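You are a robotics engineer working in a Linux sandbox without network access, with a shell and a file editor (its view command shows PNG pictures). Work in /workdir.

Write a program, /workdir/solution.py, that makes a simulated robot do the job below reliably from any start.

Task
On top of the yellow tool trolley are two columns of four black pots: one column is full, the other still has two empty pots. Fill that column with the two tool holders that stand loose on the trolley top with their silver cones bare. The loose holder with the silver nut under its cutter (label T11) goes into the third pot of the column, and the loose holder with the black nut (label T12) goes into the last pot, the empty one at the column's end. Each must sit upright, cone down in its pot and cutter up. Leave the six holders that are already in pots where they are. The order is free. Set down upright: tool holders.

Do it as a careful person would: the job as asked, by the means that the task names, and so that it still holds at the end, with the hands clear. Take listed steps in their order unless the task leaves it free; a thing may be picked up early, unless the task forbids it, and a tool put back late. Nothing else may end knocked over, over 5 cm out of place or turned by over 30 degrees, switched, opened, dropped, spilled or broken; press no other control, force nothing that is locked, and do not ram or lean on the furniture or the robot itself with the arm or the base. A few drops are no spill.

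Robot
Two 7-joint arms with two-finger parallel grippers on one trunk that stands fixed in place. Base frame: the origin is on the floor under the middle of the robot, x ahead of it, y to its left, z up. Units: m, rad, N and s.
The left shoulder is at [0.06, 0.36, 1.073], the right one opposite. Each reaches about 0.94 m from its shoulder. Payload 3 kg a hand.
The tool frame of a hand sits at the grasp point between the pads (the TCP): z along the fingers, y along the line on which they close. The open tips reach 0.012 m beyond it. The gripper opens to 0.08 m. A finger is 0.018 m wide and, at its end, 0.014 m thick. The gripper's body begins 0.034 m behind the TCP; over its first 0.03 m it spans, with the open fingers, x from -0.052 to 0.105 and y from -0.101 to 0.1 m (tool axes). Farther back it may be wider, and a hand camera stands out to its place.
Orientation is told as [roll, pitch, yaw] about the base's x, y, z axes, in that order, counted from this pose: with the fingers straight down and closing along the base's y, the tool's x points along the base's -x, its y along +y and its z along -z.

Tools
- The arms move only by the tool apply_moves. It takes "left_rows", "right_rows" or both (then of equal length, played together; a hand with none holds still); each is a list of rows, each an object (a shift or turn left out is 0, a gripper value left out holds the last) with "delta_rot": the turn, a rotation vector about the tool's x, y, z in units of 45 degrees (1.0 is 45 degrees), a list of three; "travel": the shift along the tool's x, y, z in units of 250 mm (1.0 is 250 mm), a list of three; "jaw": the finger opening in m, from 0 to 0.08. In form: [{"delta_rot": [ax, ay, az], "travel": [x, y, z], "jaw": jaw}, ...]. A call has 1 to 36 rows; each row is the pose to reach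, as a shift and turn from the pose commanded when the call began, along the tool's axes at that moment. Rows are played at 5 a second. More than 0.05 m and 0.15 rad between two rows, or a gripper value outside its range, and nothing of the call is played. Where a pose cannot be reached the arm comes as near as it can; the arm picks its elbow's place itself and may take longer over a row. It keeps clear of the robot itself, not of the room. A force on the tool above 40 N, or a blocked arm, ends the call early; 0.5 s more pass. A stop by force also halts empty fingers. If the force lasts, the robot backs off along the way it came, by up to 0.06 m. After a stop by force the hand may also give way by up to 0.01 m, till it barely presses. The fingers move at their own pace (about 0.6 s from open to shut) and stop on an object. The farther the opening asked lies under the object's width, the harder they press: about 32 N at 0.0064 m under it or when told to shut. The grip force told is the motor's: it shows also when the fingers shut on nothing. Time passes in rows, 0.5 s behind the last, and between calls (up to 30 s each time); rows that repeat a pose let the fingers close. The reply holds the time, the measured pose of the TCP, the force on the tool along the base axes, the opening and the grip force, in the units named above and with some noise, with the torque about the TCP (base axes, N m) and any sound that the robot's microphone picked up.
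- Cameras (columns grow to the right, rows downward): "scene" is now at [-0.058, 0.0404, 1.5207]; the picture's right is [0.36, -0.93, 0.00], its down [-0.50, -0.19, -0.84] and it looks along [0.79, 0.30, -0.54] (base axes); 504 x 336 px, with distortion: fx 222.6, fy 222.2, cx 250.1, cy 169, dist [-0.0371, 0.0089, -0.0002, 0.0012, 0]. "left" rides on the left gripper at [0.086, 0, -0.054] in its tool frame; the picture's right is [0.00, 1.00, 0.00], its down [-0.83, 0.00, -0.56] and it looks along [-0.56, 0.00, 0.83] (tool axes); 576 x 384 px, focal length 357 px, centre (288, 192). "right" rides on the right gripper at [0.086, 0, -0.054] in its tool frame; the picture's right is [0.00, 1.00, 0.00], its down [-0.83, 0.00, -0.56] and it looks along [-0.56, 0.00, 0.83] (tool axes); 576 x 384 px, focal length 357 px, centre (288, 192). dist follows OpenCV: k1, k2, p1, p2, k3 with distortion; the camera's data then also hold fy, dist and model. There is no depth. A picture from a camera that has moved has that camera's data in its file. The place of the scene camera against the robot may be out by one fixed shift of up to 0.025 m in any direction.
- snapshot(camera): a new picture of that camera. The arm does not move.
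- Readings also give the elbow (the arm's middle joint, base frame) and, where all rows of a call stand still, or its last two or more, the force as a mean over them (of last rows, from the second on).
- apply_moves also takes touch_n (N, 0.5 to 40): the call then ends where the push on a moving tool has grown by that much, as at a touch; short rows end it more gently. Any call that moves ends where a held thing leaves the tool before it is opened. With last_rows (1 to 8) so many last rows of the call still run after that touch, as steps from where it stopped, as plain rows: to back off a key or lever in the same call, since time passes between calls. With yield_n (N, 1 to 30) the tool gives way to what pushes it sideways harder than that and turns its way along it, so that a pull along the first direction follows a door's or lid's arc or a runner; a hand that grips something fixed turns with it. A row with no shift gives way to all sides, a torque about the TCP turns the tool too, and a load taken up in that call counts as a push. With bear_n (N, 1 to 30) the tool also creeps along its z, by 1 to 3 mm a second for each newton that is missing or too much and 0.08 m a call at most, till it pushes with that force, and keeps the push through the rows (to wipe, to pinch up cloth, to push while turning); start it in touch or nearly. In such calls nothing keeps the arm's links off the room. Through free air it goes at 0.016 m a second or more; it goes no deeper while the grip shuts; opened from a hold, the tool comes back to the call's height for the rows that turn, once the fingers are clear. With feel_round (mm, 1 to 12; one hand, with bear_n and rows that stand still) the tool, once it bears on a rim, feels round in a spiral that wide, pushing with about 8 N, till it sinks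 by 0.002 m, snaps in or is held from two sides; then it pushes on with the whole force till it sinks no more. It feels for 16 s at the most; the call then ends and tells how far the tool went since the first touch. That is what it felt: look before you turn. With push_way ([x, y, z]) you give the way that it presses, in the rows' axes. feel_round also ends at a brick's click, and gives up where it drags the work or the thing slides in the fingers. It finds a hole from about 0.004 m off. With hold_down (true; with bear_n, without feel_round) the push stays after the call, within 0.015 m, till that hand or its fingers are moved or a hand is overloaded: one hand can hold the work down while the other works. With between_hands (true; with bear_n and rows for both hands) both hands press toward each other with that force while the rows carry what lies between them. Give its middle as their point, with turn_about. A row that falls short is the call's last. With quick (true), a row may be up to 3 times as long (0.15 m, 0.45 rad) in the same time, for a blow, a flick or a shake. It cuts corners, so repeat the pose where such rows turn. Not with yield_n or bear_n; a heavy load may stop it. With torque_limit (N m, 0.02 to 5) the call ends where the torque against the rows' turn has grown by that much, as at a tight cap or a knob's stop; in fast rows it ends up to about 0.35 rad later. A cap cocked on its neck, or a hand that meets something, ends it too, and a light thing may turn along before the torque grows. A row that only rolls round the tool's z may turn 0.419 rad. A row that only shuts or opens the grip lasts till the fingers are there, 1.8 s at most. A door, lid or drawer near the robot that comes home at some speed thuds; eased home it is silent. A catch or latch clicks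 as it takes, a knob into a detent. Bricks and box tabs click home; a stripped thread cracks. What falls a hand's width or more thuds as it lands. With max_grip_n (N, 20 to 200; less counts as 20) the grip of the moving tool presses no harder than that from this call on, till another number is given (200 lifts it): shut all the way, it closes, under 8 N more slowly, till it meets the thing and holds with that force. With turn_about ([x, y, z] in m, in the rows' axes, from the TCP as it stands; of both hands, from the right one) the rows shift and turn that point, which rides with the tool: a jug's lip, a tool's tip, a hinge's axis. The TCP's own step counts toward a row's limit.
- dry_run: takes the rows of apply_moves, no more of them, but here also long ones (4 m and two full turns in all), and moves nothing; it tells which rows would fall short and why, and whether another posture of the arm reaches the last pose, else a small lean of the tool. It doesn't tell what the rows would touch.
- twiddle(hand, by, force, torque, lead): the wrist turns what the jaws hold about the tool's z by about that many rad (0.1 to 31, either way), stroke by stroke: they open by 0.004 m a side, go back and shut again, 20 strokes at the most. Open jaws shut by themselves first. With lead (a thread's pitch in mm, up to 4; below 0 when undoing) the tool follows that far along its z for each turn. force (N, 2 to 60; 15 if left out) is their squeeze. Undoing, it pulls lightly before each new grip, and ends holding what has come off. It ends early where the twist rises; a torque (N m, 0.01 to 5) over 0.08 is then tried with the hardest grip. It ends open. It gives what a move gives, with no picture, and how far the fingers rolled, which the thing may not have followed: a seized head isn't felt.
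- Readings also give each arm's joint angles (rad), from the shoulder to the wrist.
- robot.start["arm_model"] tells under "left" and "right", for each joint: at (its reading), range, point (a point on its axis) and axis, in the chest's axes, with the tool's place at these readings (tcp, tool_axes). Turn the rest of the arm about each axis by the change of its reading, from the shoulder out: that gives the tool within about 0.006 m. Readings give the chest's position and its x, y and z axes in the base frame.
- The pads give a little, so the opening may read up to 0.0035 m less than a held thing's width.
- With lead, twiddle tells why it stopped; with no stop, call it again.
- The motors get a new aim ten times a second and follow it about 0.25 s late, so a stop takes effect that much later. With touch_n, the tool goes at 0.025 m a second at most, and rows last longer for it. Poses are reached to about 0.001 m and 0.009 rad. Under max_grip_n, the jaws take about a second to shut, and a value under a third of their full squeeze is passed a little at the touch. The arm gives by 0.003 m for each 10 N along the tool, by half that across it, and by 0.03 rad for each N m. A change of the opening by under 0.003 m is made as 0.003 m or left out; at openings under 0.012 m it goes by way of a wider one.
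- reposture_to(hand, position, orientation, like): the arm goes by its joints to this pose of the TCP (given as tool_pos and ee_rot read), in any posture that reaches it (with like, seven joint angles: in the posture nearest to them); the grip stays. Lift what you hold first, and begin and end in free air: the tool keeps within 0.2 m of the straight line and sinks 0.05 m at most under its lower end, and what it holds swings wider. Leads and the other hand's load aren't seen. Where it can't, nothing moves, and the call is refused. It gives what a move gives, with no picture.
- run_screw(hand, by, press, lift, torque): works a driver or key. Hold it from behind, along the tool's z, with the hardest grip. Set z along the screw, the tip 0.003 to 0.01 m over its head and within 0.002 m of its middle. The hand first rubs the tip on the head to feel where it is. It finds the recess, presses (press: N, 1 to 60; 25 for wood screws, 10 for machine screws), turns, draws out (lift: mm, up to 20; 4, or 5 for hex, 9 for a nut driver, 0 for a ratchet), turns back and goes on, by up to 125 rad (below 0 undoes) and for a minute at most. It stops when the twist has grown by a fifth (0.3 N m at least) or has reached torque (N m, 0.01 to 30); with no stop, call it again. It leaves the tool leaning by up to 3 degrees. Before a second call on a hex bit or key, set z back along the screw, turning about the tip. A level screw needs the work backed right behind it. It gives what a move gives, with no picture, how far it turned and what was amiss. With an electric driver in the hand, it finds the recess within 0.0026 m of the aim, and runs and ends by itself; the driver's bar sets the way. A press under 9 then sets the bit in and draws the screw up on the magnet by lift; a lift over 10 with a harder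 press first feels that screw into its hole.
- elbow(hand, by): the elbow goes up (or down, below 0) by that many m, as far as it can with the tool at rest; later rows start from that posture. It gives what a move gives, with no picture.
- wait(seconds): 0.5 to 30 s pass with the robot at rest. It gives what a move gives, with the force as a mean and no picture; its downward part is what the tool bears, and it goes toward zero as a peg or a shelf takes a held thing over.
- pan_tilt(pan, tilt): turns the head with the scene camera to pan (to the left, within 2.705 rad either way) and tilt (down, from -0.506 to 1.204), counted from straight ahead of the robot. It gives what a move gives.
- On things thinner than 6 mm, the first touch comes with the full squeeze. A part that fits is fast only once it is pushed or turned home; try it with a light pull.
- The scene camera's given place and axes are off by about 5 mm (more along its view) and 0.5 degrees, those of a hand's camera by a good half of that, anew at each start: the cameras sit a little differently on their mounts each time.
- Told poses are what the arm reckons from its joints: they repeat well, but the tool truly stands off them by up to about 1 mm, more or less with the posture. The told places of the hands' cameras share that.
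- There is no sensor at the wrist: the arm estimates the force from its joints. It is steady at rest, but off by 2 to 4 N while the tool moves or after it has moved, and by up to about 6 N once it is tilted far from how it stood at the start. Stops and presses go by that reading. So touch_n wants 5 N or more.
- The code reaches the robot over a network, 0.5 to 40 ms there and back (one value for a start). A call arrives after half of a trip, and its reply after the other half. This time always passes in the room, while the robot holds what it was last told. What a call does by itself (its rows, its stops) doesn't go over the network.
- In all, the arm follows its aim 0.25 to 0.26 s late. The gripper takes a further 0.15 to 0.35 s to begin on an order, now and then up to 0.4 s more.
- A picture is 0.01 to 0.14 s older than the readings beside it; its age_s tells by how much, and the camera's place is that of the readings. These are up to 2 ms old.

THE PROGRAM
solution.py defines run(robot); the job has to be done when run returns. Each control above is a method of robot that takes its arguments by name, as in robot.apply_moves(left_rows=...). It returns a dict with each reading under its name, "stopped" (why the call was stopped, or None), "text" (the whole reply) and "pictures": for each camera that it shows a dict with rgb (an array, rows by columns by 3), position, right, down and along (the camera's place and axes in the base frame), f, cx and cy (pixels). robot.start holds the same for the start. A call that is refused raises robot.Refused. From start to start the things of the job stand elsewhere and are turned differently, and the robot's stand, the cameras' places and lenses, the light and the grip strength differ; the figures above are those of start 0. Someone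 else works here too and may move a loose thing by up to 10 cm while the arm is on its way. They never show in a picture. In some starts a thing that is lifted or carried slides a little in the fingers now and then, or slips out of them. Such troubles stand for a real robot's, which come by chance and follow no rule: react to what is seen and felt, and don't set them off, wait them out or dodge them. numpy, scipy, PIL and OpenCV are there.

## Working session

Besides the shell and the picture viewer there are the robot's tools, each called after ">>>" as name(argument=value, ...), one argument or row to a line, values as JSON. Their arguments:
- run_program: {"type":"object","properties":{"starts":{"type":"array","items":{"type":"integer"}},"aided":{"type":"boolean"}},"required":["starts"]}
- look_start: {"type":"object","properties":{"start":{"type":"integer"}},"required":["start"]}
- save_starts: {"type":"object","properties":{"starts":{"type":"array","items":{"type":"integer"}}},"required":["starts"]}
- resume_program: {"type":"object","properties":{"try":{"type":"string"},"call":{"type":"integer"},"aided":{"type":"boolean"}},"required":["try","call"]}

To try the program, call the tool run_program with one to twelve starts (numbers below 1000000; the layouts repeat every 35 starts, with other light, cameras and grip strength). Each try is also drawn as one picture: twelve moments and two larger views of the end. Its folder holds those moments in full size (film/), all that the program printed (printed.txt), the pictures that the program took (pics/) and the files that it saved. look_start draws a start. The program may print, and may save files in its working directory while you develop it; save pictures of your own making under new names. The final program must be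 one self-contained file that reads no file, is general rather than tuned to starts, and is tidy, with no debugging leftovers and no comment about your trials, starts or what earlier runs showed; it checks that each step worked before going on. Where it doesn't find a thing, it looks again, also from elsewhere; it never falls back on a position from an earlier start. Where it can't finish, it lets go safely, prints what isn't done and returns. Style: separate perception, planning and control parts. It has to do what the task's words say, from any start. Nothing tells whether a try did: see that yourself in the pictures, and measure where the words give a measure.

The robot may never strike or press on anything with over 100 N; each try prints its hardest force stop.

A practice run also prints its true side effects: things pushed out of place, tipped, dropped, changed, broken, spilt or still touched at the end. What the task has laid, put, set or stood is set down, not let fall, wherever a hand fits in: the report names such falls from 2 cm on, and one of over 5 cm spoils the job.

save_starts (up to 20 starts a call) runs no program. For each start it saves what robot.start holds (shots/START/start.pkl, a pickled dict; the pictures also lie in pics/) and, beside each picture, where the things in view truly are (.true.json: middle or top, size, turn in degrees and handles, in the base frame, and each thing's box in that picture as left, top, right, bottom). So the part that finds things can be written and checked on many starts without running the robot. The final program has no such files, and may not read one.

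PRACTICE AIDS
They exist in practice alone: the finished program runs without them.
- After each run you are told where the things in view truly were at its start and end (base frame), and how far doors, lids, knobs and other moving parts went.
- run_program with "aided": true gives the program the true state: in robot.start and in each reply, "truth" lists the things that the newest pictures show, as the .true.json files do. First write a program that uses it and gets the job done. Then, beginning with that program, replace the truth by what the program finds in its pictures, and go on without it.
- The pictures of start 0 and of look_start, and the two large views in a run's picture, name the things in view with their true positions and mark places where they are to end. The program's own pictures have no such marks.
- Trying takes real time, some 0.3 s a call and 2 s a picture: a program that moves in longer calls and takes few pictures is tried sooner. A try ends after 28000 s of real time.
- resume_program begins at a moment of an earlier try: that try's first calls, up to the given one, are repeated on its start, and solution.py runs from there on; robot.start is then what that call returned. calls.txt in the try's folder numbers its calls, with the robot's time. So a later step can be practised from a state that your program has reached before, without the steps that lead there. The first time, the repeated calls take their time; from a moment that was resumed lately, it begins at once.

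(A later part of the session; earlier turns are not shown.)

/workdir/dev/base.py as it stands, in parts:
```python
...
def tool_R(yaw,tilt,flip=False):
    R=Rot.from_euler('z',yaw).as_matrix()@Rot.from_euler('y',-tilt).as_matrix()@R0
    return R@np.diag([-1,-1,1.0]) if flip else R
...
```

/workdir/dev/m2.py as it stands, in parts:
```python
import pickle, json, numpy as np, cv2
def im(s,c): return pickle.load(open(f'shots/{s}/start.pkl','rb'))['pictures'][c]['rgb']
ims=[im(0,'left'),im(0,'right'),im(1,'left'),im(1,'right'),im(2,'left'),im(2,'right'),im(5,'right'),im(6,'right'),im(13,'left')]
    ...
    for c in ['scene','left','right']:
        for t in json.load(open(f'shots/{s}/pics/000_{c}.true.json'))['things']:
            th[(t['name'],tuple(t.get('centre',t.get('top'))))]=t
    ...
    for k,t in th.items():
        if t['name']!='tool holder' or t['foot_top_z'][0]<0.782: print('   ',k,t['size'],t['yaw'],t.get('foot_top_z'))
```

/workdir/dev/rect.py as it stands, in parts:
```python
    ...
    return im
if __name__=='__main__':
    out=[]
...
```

View /workdir/dev/m.png

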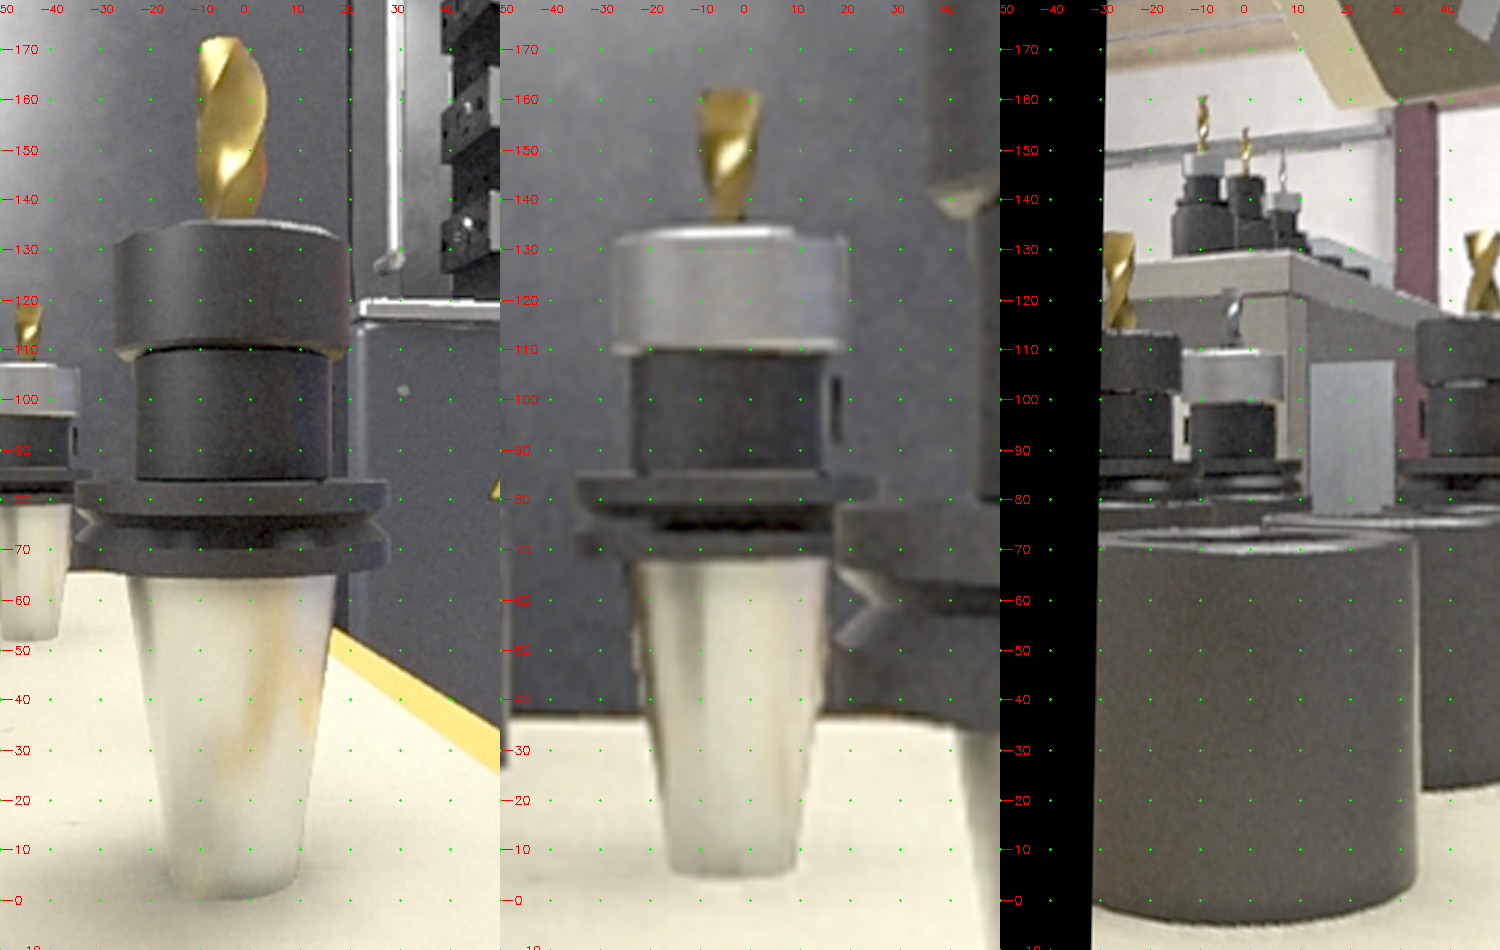

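View /workdir/dev/m1.png

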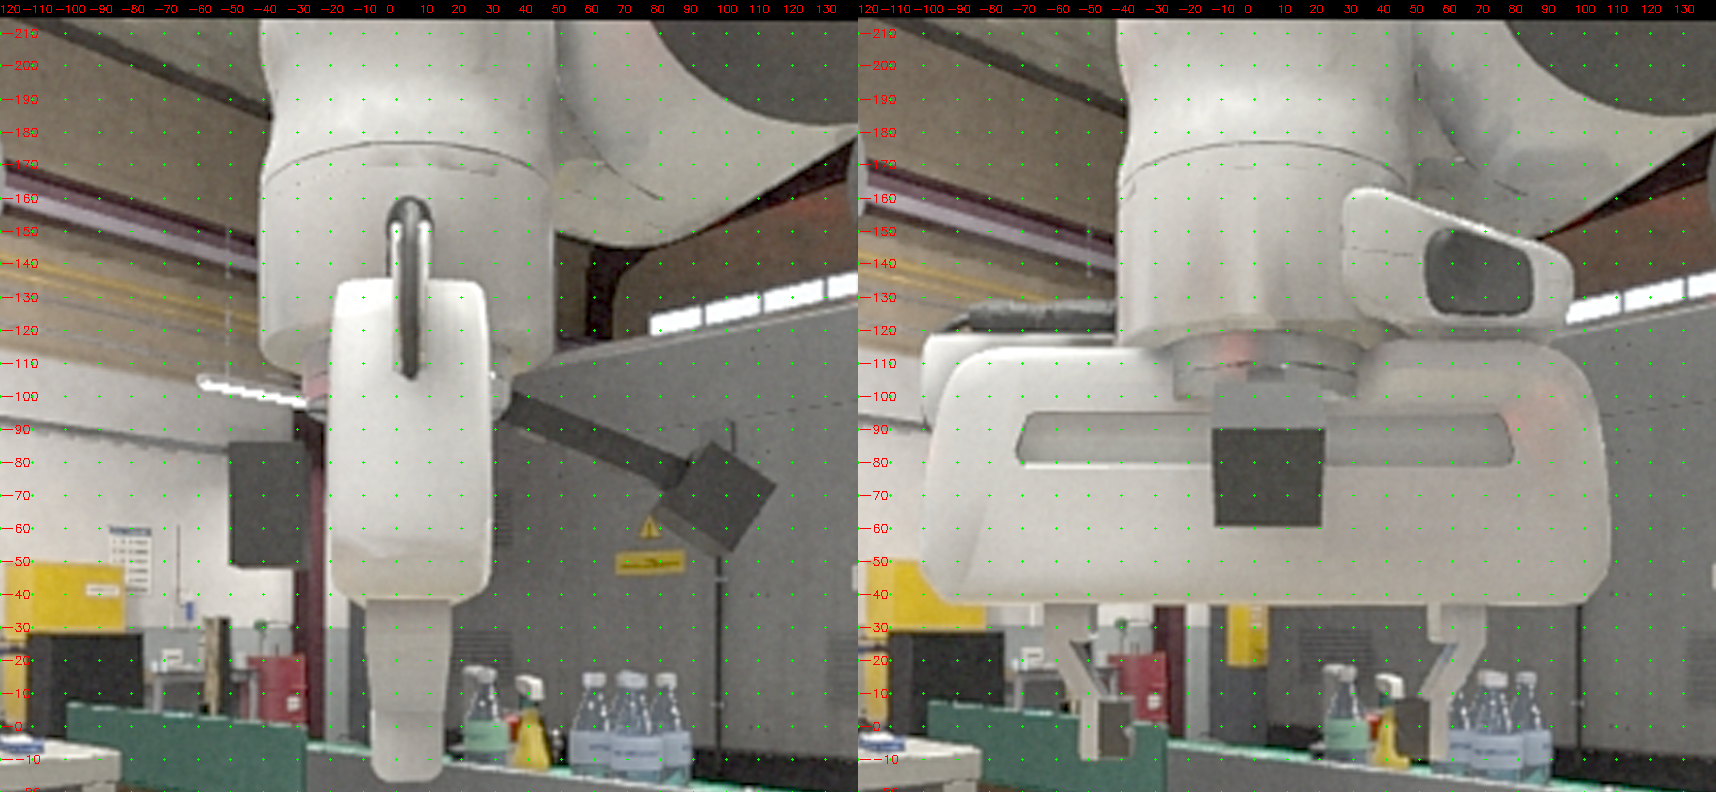

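```bash
cd /workdir; mkdir -p src
cat > dev/kin.py <<'E'
import numpy as np
from scipy.spatial.transform import Rotation as Rot
def skew(a): return np.array([[0,-a[2],a[1]],[a[2],0,-a[0]],[-a[1],a[0],0]])
class Arm:
    def __init__(s,start,hand):
        m=start['arm_model'][hand]; C=np.array(start['chest axes']).T; c=np.array(start['chest position'])
        s.at=np.array(m['at']); s.lo,s.hi=np.array(m['range']).T
        s.pt=np.array(m['point'])@C.T+c; ax=np.array(m['axis'])@C.T; s.ax=ax/np.linalg.norm(ax,axis=1)[:,None]
        s.tcp=C@m['tcp']+c; s.Rt=Rot.from_matrix(C@np.array(m['tool_axes']).T).as_matrix()
        s.K=np.array([skew(a) for a in s.ax]); s.K2=s.K@s.K
        side=-1 if hand=='left' else 1
        w=s.pt[5]; f=s.ax[4]*np.sign(s.ax[4]@(w-s.pt[3])); y=side*s.ax[5]; z=s.Rt[:,2]
        s.balls=[(4,w-0.22*f,.062),(4,w-0.29*f,.062),(4,w-0.17*f+.04*y,.055),(4,w-.12*f+.07*y,.04),(4,w-.07*f+.08*y,.045),(4,w+.07*y,.06),(5,w,.058),
           (5,s.tcp-.207*z,.052),(5,s.tcp-.245*z,.052),(5,(s.tcp-.207*z+w)/2,.055),(6,s.tcp-.15*z,.048)]
    def links(s,q):
        N=len(q); R=np.broadcast_to(np.eye(3),(N,3,3)); t=np.zeros((N,3)); out=[]
        d=q-s.at
        for i in range(7):
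            Ri=np.eye(3)+np.sin(d[:,i])[:,None,None]*s.K[i]+(1-np.cos(d[:,i]))[:,None,None]*s.K2[i]
            Rn=R@Ri; t=t+R@s.pt[i]-Rn@s.pt[i]; R=Rn; out.append((R,t))
        return out
    def fk(s,q):
        L=s.links(q); R,t=L[-1]; p=R@s.tcp+t
        J=np.empty((len(q),6,7))
        for i,(Ri,ti) in enumerate(L):
            w=Ri@s.ax[i]; J[:,3:,i]=w*0.3; J[:,:3,i]=np.cross(w,p-(Ri@s.pt[i]+ti))
        return p,R@s.Rt,J
    def ik(s,q,P,Rg,it=60,pull=0.0):
        q=q.copy(); lo=s.lo+0.05; hi=s.hi-0.05; lo[3]=0.5
        for k in range(it):
            p,R,J=s.fk(q)
            e=np.concatenate([P-p,0.3*Rot.from_matrix(Rg@R.transpose(0,2,1)).as_rotvec()],1)
            e*=np.minimum(1,0.1/np.maximum(np.linalg.norm(e,axis=1),1e-9))[:,None]
            g=(np.maximum(0,lo+0.4-q)-np.maximum(0,q-hi+0.4))*(0.3 if k<it-8 else 0); g[:,3]=0
            Jt=J.transpose(0,2,1)
            dq=(Jt@np.linalg.solve(J@Jt+2e-4*np.eye(6),(e-(J@g[...,None])[...,0])[...,None]))[...,0]+g
            dq*=np.minimum(1,0.4/np.maximum(np.abs(dq).max(1),1e-9))[:,None]
            q=np.clip(q+dq,lo,hi)
        p,R,J=s.fk(q)
        err=np.linalg.norm(np.concatenate([P-p,0.3*Rot.from_matrix(Rg@R.transpose(0,2,1)).as_rotvec()],1),axis=1)
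        return q,err
    def arm_balls(s,q):
        L=s.links(q)
        return np.stack([L[i][0]@p+L[i][1] for i,p,r in s.balls],1),np.array([b[2] for b in s.balls])
E
cat > dev/study.py <<'E'
import sys; sys.path.insert(0,'dev')
from base import *; from kin import *
import json,time
def layout(s):
    th={}
    for c in ['scene','left','right']:
        for t in json.load(open(f'shots/{s}/pics/000_{c}.true.json'))['things']:
            th[(t['name'],tuple(t.get('centre',t.get('top'))))]=t
    pots=[np.array(t['top'][:2]) for t in th.values() if 'top' in t]
    yaw=np.radians([t['yaw'] for t in th.values() if 'top' in t][0]); u=np.array([np.cos(yaw),np.sin(yaw)]); v=np.array([u[1],-u[0]])
    pots.sort(key=lambda p:p@u)
    loose=sorted([t for t in th.values() if 'centre' in t and t['foot_top_z'][0]<0.782],key=lambda t:t['size'][2])
    full=[pots[0]-0.11*u,pots[0]-0.22*u]+[pots[1]-0.11*k*u+0.14*v for k in range(4)]
    return pots,[np.array(t['centre'][:2]) for t in loose],full,u,v
Z=0.779
B=[]
for y in np.linspace(-.091,.091,11):
    for x in(-.011,.011):
        for z in(-.044,-.066,-.088): B.append((x,y,z,.011))
for sg in(-1,1):
    B+=[(0,sg*.047,.002,.011),(0,sg*.052,-.012,.012),(0,sg*.056,-.028,.013)]
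B+=[(-.041,0,-.055,.017),(-.041,0,-.073,.017),(.093,0,-.067,.021),(.07,0,-.078,.008),(.05,0,-.086,.008)]
B=np.array(B)
def clear(P,r,cyl):
    d=np.linalg.norm(P[...,None,:2]-cyl[:,:2],axis=-1)-cyl[:,2]; h=P[...,None,2]-cyl[:,3]
    D=np.where((d>0)&(h>0),np.hypot(d,h),np.maximum(d,h)).min(-1)
    return (np.minimum(D,P[...,2]-Z)-r).min(-1)
def cyls(holders,empty):
    c=[(p[0],p[1],r,Z+h) for p in holders for r,h in((.034,.087),(.024,.135),(.008,.19))]+[(p[0],p[1],.034,Z+.07) for p in empty]
    return np.array(c)
yaws=np.radians(np.arange(-180,180,10))
def best(arm,hand,xy,z,cyl,tilt,flip):
    R=np.array([tool_R(y,np.radians(tilt),flip) for y in yaws]); P=np.tile([*xy,z],(len(R),1))
    c=np.minimum(*[clear((P-b*R[:,:,2])[:,None]+B[:,:3]@R.transpose(0,2,1),B[:,3],cyl) for b in (0,0.04)])
    ok=c>0.003
    out=np.full(len(R),-1.0)
    if not ok.any(): return out
    seeds=np.array([[0,0.2,0,2,0,.8,0],[-.8,.6,1.1,2,-.6,.6,0],[.8,.5,-.6,2,.6,.6,0]])
    if flip: seeds=np.vstack([seeds+[0,0,0,0,0,0,-2.8],seeds+[0,0,0,0,0,0,1.8]])
    idx=np.where(ok)[0]; I=np.repeat(idx,len(seeds)); q=np.tile(seeds,(len(idx),1))
    q,e=arm.ik(q,P[I],R[I],40)
    ca=clear(*arm.arm_balls(q),cyl)
    sc=np.where(e<0.001,np.minimum(ca,c[I]),-1).reshape(len(idx),-1).max(1)
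    out[idx]=sc
    return out
if __name__=='__main__':
  for s in range(25):
    st=pickle.load(open(f'shots/{s}/start.pkl','rb')); arms={h:Arm(st,h) for h in('left','right')}
    pots,loose,full,u,v=layout(s)
    line=f'{s:2d}'
    for flip in (False,True):
      for k in (0,1):
        for first in (True,False):
            other=[loose[1-k]] if first else [pots[1-k]]
            cg=cyls(full+other,pots); cp=cyls(full+other,[pots[1-k]])
            res=[]
            for h in arms:
                for tilt in ([0,15,30,40,50] if k==0 else [47,55,65]):
                    z=Z+(.12 if tilt>45 else .127)
                    a=best(arms[h],h,loose[k],z,cg,tilt,flip)
                    if a.max()<0: continue
                    b=best(arms[h],h,pots[k],z+.005,cp,tilt,flip)
                    res.append((min(a.max(),b.max()),h[0],tilt,np.degrees(yaws[a.argmax()]),np.degrees(yaws[b.argmax()])))
            r=max(res) if res else (-1,'-',0,0,0)
            line+=' |%s%d%s %3.0f %s t%d %.0f>%.0f'%('F' if flip else 'n',11+k,'a' if first else 'b',max(r[0]*1000,-99),*r[1:])
    print(line,flush=True)
E
time python3 dev/study.py
```

```text
 0 |n11a  33 l t50 60>90 |n11b  29 l t15 -30>80 |n12a  67 r t47 20>80 |n12b  62 r t47 20>70 |F11a  38 l t15 -30>0 |F11b  38 l t15 -30>80 |F12a  67 r t65 70>80 |F12b  63 r t55 60>70
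 1 |n11a  57 r t15 90>30 |n11b  43 r t0 90>140 |n12a  65 r t47 20>30 |n12b  59 r t47 20>30 |F11a  57 r t30 90>30 |F11b  43 r t0 90>-140 |F12a  65 r t65 20>30 |F12b  60 r t65 20>20
 2 |n11a  54 l t0 100>80 |n11b  47 l t0 100>-180 |n12a  66 r t47 90>80 |n12b  62 r t47 90>70 |F11a  56 l t30 90>80 |F11b  47 l t0 -80>-180 |F12a  66 r t65 110>80 |F12b  62 r t55 110>70
 3 |n11a  56 l t15 100>80 |n11b  47 l t0 90>-180 |n12a  66 r t47 -30>80 |n12b  62 r t47 -30>70 |F11a  56 l t30 90>80 |F11b  47 l t0 -90>-180 |F12a  66 r t65 70>80 |F12b  62 r t55 30>70
 4 |n11a  29 l t40 -20>90 |n11b   7 l t40 -20>80 |n12a  63 r t47 90>80 |n12b  62 r t47 90>70 |F11a  32 l t40 -30>80 |F11b  12 l t40 -30>70 |F12a  63 r t65 90>80 |F12b  63 r t65 90>70
 5 |n11a  51 l t0 120>80 |n11b  44 l t0 -140>-180 |n12a  66 r t47 -40>80 |n12b  62 r t47 -40>70 |F11a  51 l t0 -60>-100 |F11b  44 l t0 -130>-180 |F12a  66 r t65 20>80 |F12b  62 r t55 20>70
 6 |n11a  47 l t0 120>10 |n11b  44 l t0 50>-90 |n12a  56 r t55 100>80 |n12b  56 r t55 100>70 |F11a  47 l t30 120>80 |F11b  44 l t0 -130>-90 |F12a  56 r t65 100>80 |F12b  56 r t65 100>70
 7 |n11a  57 r t15 80>30 |n11b  43 r t0 100>140 |n12a  65 r t47 -60>30 |n12b  59 r t47 -60>30 |F11a  57 r t30 100>30 |F11b  43 r t0 -80>-140 |F12a  65 r t65 -20>30 |F12b  60 r t65 -20>20
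 8 |n11a  22 r t40 70>-10 |n11b  14 r t30 40>30 |n12a  65 r t47 60>30 |n12b  59 r t47 60>30 |F11a  22 r t40 70>-10 |F11b  13 r t40 40>20 |F12a  65 r t65 60>30 |F12b  60 r t65 60>20
 9 |n11a  25 l t30 -30>70 |n11b  21 l t30 -30>80 |n12a  67 r t47 60>80 |n12b  62 r t47 60>70 |F11a  30 l t30 -40>80 |F11b  25 l t30 -40>70 |F12a  67 r t65 60>80 |F12b  63 r t55 60>70
10 |n11a  54 l t0 100>80 |n11b  47 l t0 100>-180 |n12a  66 r t47 100>80 |n12b  62 r t47 100>70 |F11a  56 l t30 -90>80 |F11b  47 l t0 -40>-180 |F12a  66 r t65 100>80 |F12b  62 r t55 100>70
11 |n11a  56 l t15 100>80 |n11b  46 l t0 90>-90 |n12a  66 r t47 -20>80 |n12b  62 r t47 -20>70 |F11a  56 l t30 90>80 |F11b  46 l t0 -90>-90 |F12a  66 r t65 70>80 |F12b  62 r t55 40>70
12 |n11a  51 l t30 -20>80 |n11b  21 l t30 30>80 |n12a  66 r t47 70>80 |n12b  62 r t47 70>70 |F11a  56 l t30 -40>80 |F11b  25 l t30 30>70 |F12a  66 r t65 90>80 |F12b  62 r t55 90>70
13 |n11a  56 l t15 -20>-10 |n11b  35 l t15 -20>-10 |n12a  67 l t47 -130>-10 |n12b  62 l t47 -130>-20 |F11a  56 l t30 -20>-10 |F11b  44 l t15 -20>-10 |F12a  67 l t65 -70>-10 |F12b  63 l t55 -70>-20
14 |n11a  56 l t30 -40>80 |n11b  21 l t30 -40>-170 |n12a  67 r t47 40>80 |n12b  62 r t47 40>70 |F11a  56 l t30 -40>80 |F11b  25 l t30 -40>-160 |F12a  67 r t65 70>80 |F12b  63 r t55 80>70
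15 |n11a  56 l t15 -10>80 |n11b  35 l t15 40>80 |n12a  66 r t47 -50>80 |n12b  62 r t47 -50>70 |F11a  56 l t30 -50>80 |F11b  43 l t15 -90>-170 |F12a  66 r t65 -20>80 |F12b  62 r t55 -60>70
16 |n11a   7 l t50 30>70 |n11b -99 - t0 0>0 |n12a  58 r t55 70>80 |n12b  58 r t55 70>70 |F11a  12 l t50 30>40 |F11b -99 - t0 0>0 |F12a  58 r t65 70>80 |F12b  58 r t65 70>70
17 |n11a  56 l t30 20>80 |n11b  21 l t30 -40>80 |n12a  67 r t47 -40>80 |n12b  62 r t47 -40>70 |F11a  56 l t30 -40>80 |F11b  25 l t30 20>70 |F12a  67 r t65 20>80 |F12b  63 r t55 20>70
18 |n11a  56 l t30 10>80 |n11b  21 l t30 30>-170 |n12a  66 r t47 -20>80 |n12b  62 r t47 -20>70 |F11a  56 l t30 10>80 |F11b  25 l t30 30>-160 |F12a  66 r t65 70>80 |F12b  62 r t55 40>70
19 |n11a  50 l t30 100>80 |n11b  41 l t0 70>-180 |n12a  67 r t47 10>80 |n12b  62 r t47 10>70 |F11a  49 l t40 90>80 |F11b  42 l t0 -40>-180 |F12a  67 r t65 70>80 |F12b  63 r t55 50>70
20 |n11a  56 l t15 -100>-10 |n11b  47 l t0 -180>-90 |n12a  66 l t47 -30>-10 |n12b  62 l t47 -30>-20 |F11a  54 l t0 -180>170 |F11b  47 l t0 -180>-90 |F12a  66 l t55 -10>-10 |F12b  62 l t55 -10>-20
21 |n11a  56 l t15 110>80 |n11b  47 l t0 90>-90 |n12a  67 r t47 0>80 |n12b  62 r t47 0>70 |F11a  56 l t30 90>80 |F11b  47 l t0 -90>-90 |F12a  67 r t65 20>80 |F12b  63 r t55 40>70
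22 |n11a  32 r t40 40>50 |n11b   8 r t40 20>30 |n12a  65 r t47 -40>30 |n12b  59 r t47 -40>30 |F11a  29 r t50 50>60 |F11b  13 r t40 50>20 |F12a  65 r t65 70>30 |F12b  60 r t65 70>20
23 |n11a  56 l t15 120>80 |n11b  46 l t0 130>-180 |n12a  66 r t47 20>80 |n12b  62 r t47 20>70 |F11a  54 l t0 -50>-100 |F11b  46 l t0 -50>-180 |F12a  66 r t65 70>80 |F12b  62 r t55 50>70
24 |n11a  56 l t15 110>80 |n11b  47 l t0 90>-180 |n12a  62 r t47 70>80 |n12b  62 r t47 70>70 |F11a  56 l t30 90>80 |F11b  47 l t0 -90>-180 |F12a  62 r t65 70>80 |F12b  62 r t65 70>70
real	1m47.213s
user	1m41.576s
sys	0m3.246s
```

```bash
cd /workdir; cat > dev/troll.py <<'E'
import sys; sys.path.insert(0,'dev')
from study import *
import cv2
def proj(p,X):
    d=X-p['position']; z=d@p['along']; x=(d@p['right'])/z; y=(d@p['down'])/z
    if 'dist' in p:
        k1,k2,p1,p2,k3=p['dist']; r=x*x+y*y; g=1+k1*r+k2*r*r+k3*r**3
        x,y=x*g+2*p1*x*y+p2*(r+2*x*x),y*g+p1*(r+2*y*y)+2*p2*x*y
    return np.stack([p['cx']+p['f']*x,p['cy']+p.get('fy',p['f'])*y],-1)
out=[]
for s in [2,3,6,7,8,13,15,20]:
    st=pickle.load(open(f'shots/{s}/start.pkl','rb')); pots,loose,full,u,v=layout(s)
    U,V=np.meshgrid(np.arange(-.35,.35,.002),np.arange(-.5,.5,.002))
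    X=np.concatenate([pots[0]+V[...,None]*u-U[...,None]*v,np.full(U.shape+(1,),Z)],-1)
    uv=proj(st['pictures']['scene'],X).astype(np.float32)-.5
    im=cv2.remap(st['pictures']['scene']['rgb'],uv[...,0],uv[...,1],cv2.INTER_LINEAR)[:,:,::-1].copy()
    for a in range(25,350,50):
        for b in range(0,500,50): cv2.circle(im,(a,b),1,(0,0,255),-1)
    cv2.circle(im,(175,250),17,(0,255,0),1)
    out.append(im)
cv2.imwrite('dev/m.png',np.vstack([np.hstack(out[:4]),np.hstack(out[4:])]))
for s in range(25):
    pots,loose,full,u,v=layout(s); print(s,[np.round([(l-pots[0])@u,(l-pots[0])@v],3).tolist() for l in loose],end='; ')
E
python3 dev/troll.py
```

```text
0 [[-0.076, -0.099], [0.192, -0.147]]; 1 [[-0.021, -0.095], [0.21, -0.115]]; 2 [[-0.093, -0.123], [0.157, -0.112]]; 3 [[-0.08, -0.12], [0.207, -0.151]]; 4 [[-0.094, -0.148], [0.164, -0.059]]; 5 [[-0.021, -0.069], [0.215, -0.178]]; 6 [[-0.032, -0.064], [0.146, -0.057]]; 7 [[-0.054, -0.115], [0.254, -0.075]]; 8 [[-0.021, -0.194], [0.164, -0.086]]; 9 [[-0.069, -0.112], [0.194, -0.018]]; 10 [[-0.049, -0.171], [0.168, -0.085]]; 11 [[-0.086, -0.112], [0.16, -0.197]]; 12 [[-0.027, -0.175], [0.19, -0.09]]; 13 [[-0.063, -0.199], [0.223, -0.153]]; 14 [[-0.023, -0.214], [0.19, -0.124]]; 15 [[-0.023, -0.211], [0.232, -0.197]]; 16 [[-0.076, -0.091], [0.174, -0.034]]; 17 [[-0.033, -0.176], [0.23, -0.152]]; 18 [[-0.049, -0.203], [0.144, -0.206]]; 19 [[-0.062, -0.083], [0.248, -0.04]]; 20 [[-0.045, -0.221], [0.207, -0.059]]; 21 [[-0.078, -0.136], [0.237, -0.108]]; 22 [[-0.036, -0.179], [0.237, -0.092]]; 23 [[-0.04, -0.088], [0.24, -0.067]]; 24 [[-0.08, -0.129], [0.18, -0.034]]; 
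```

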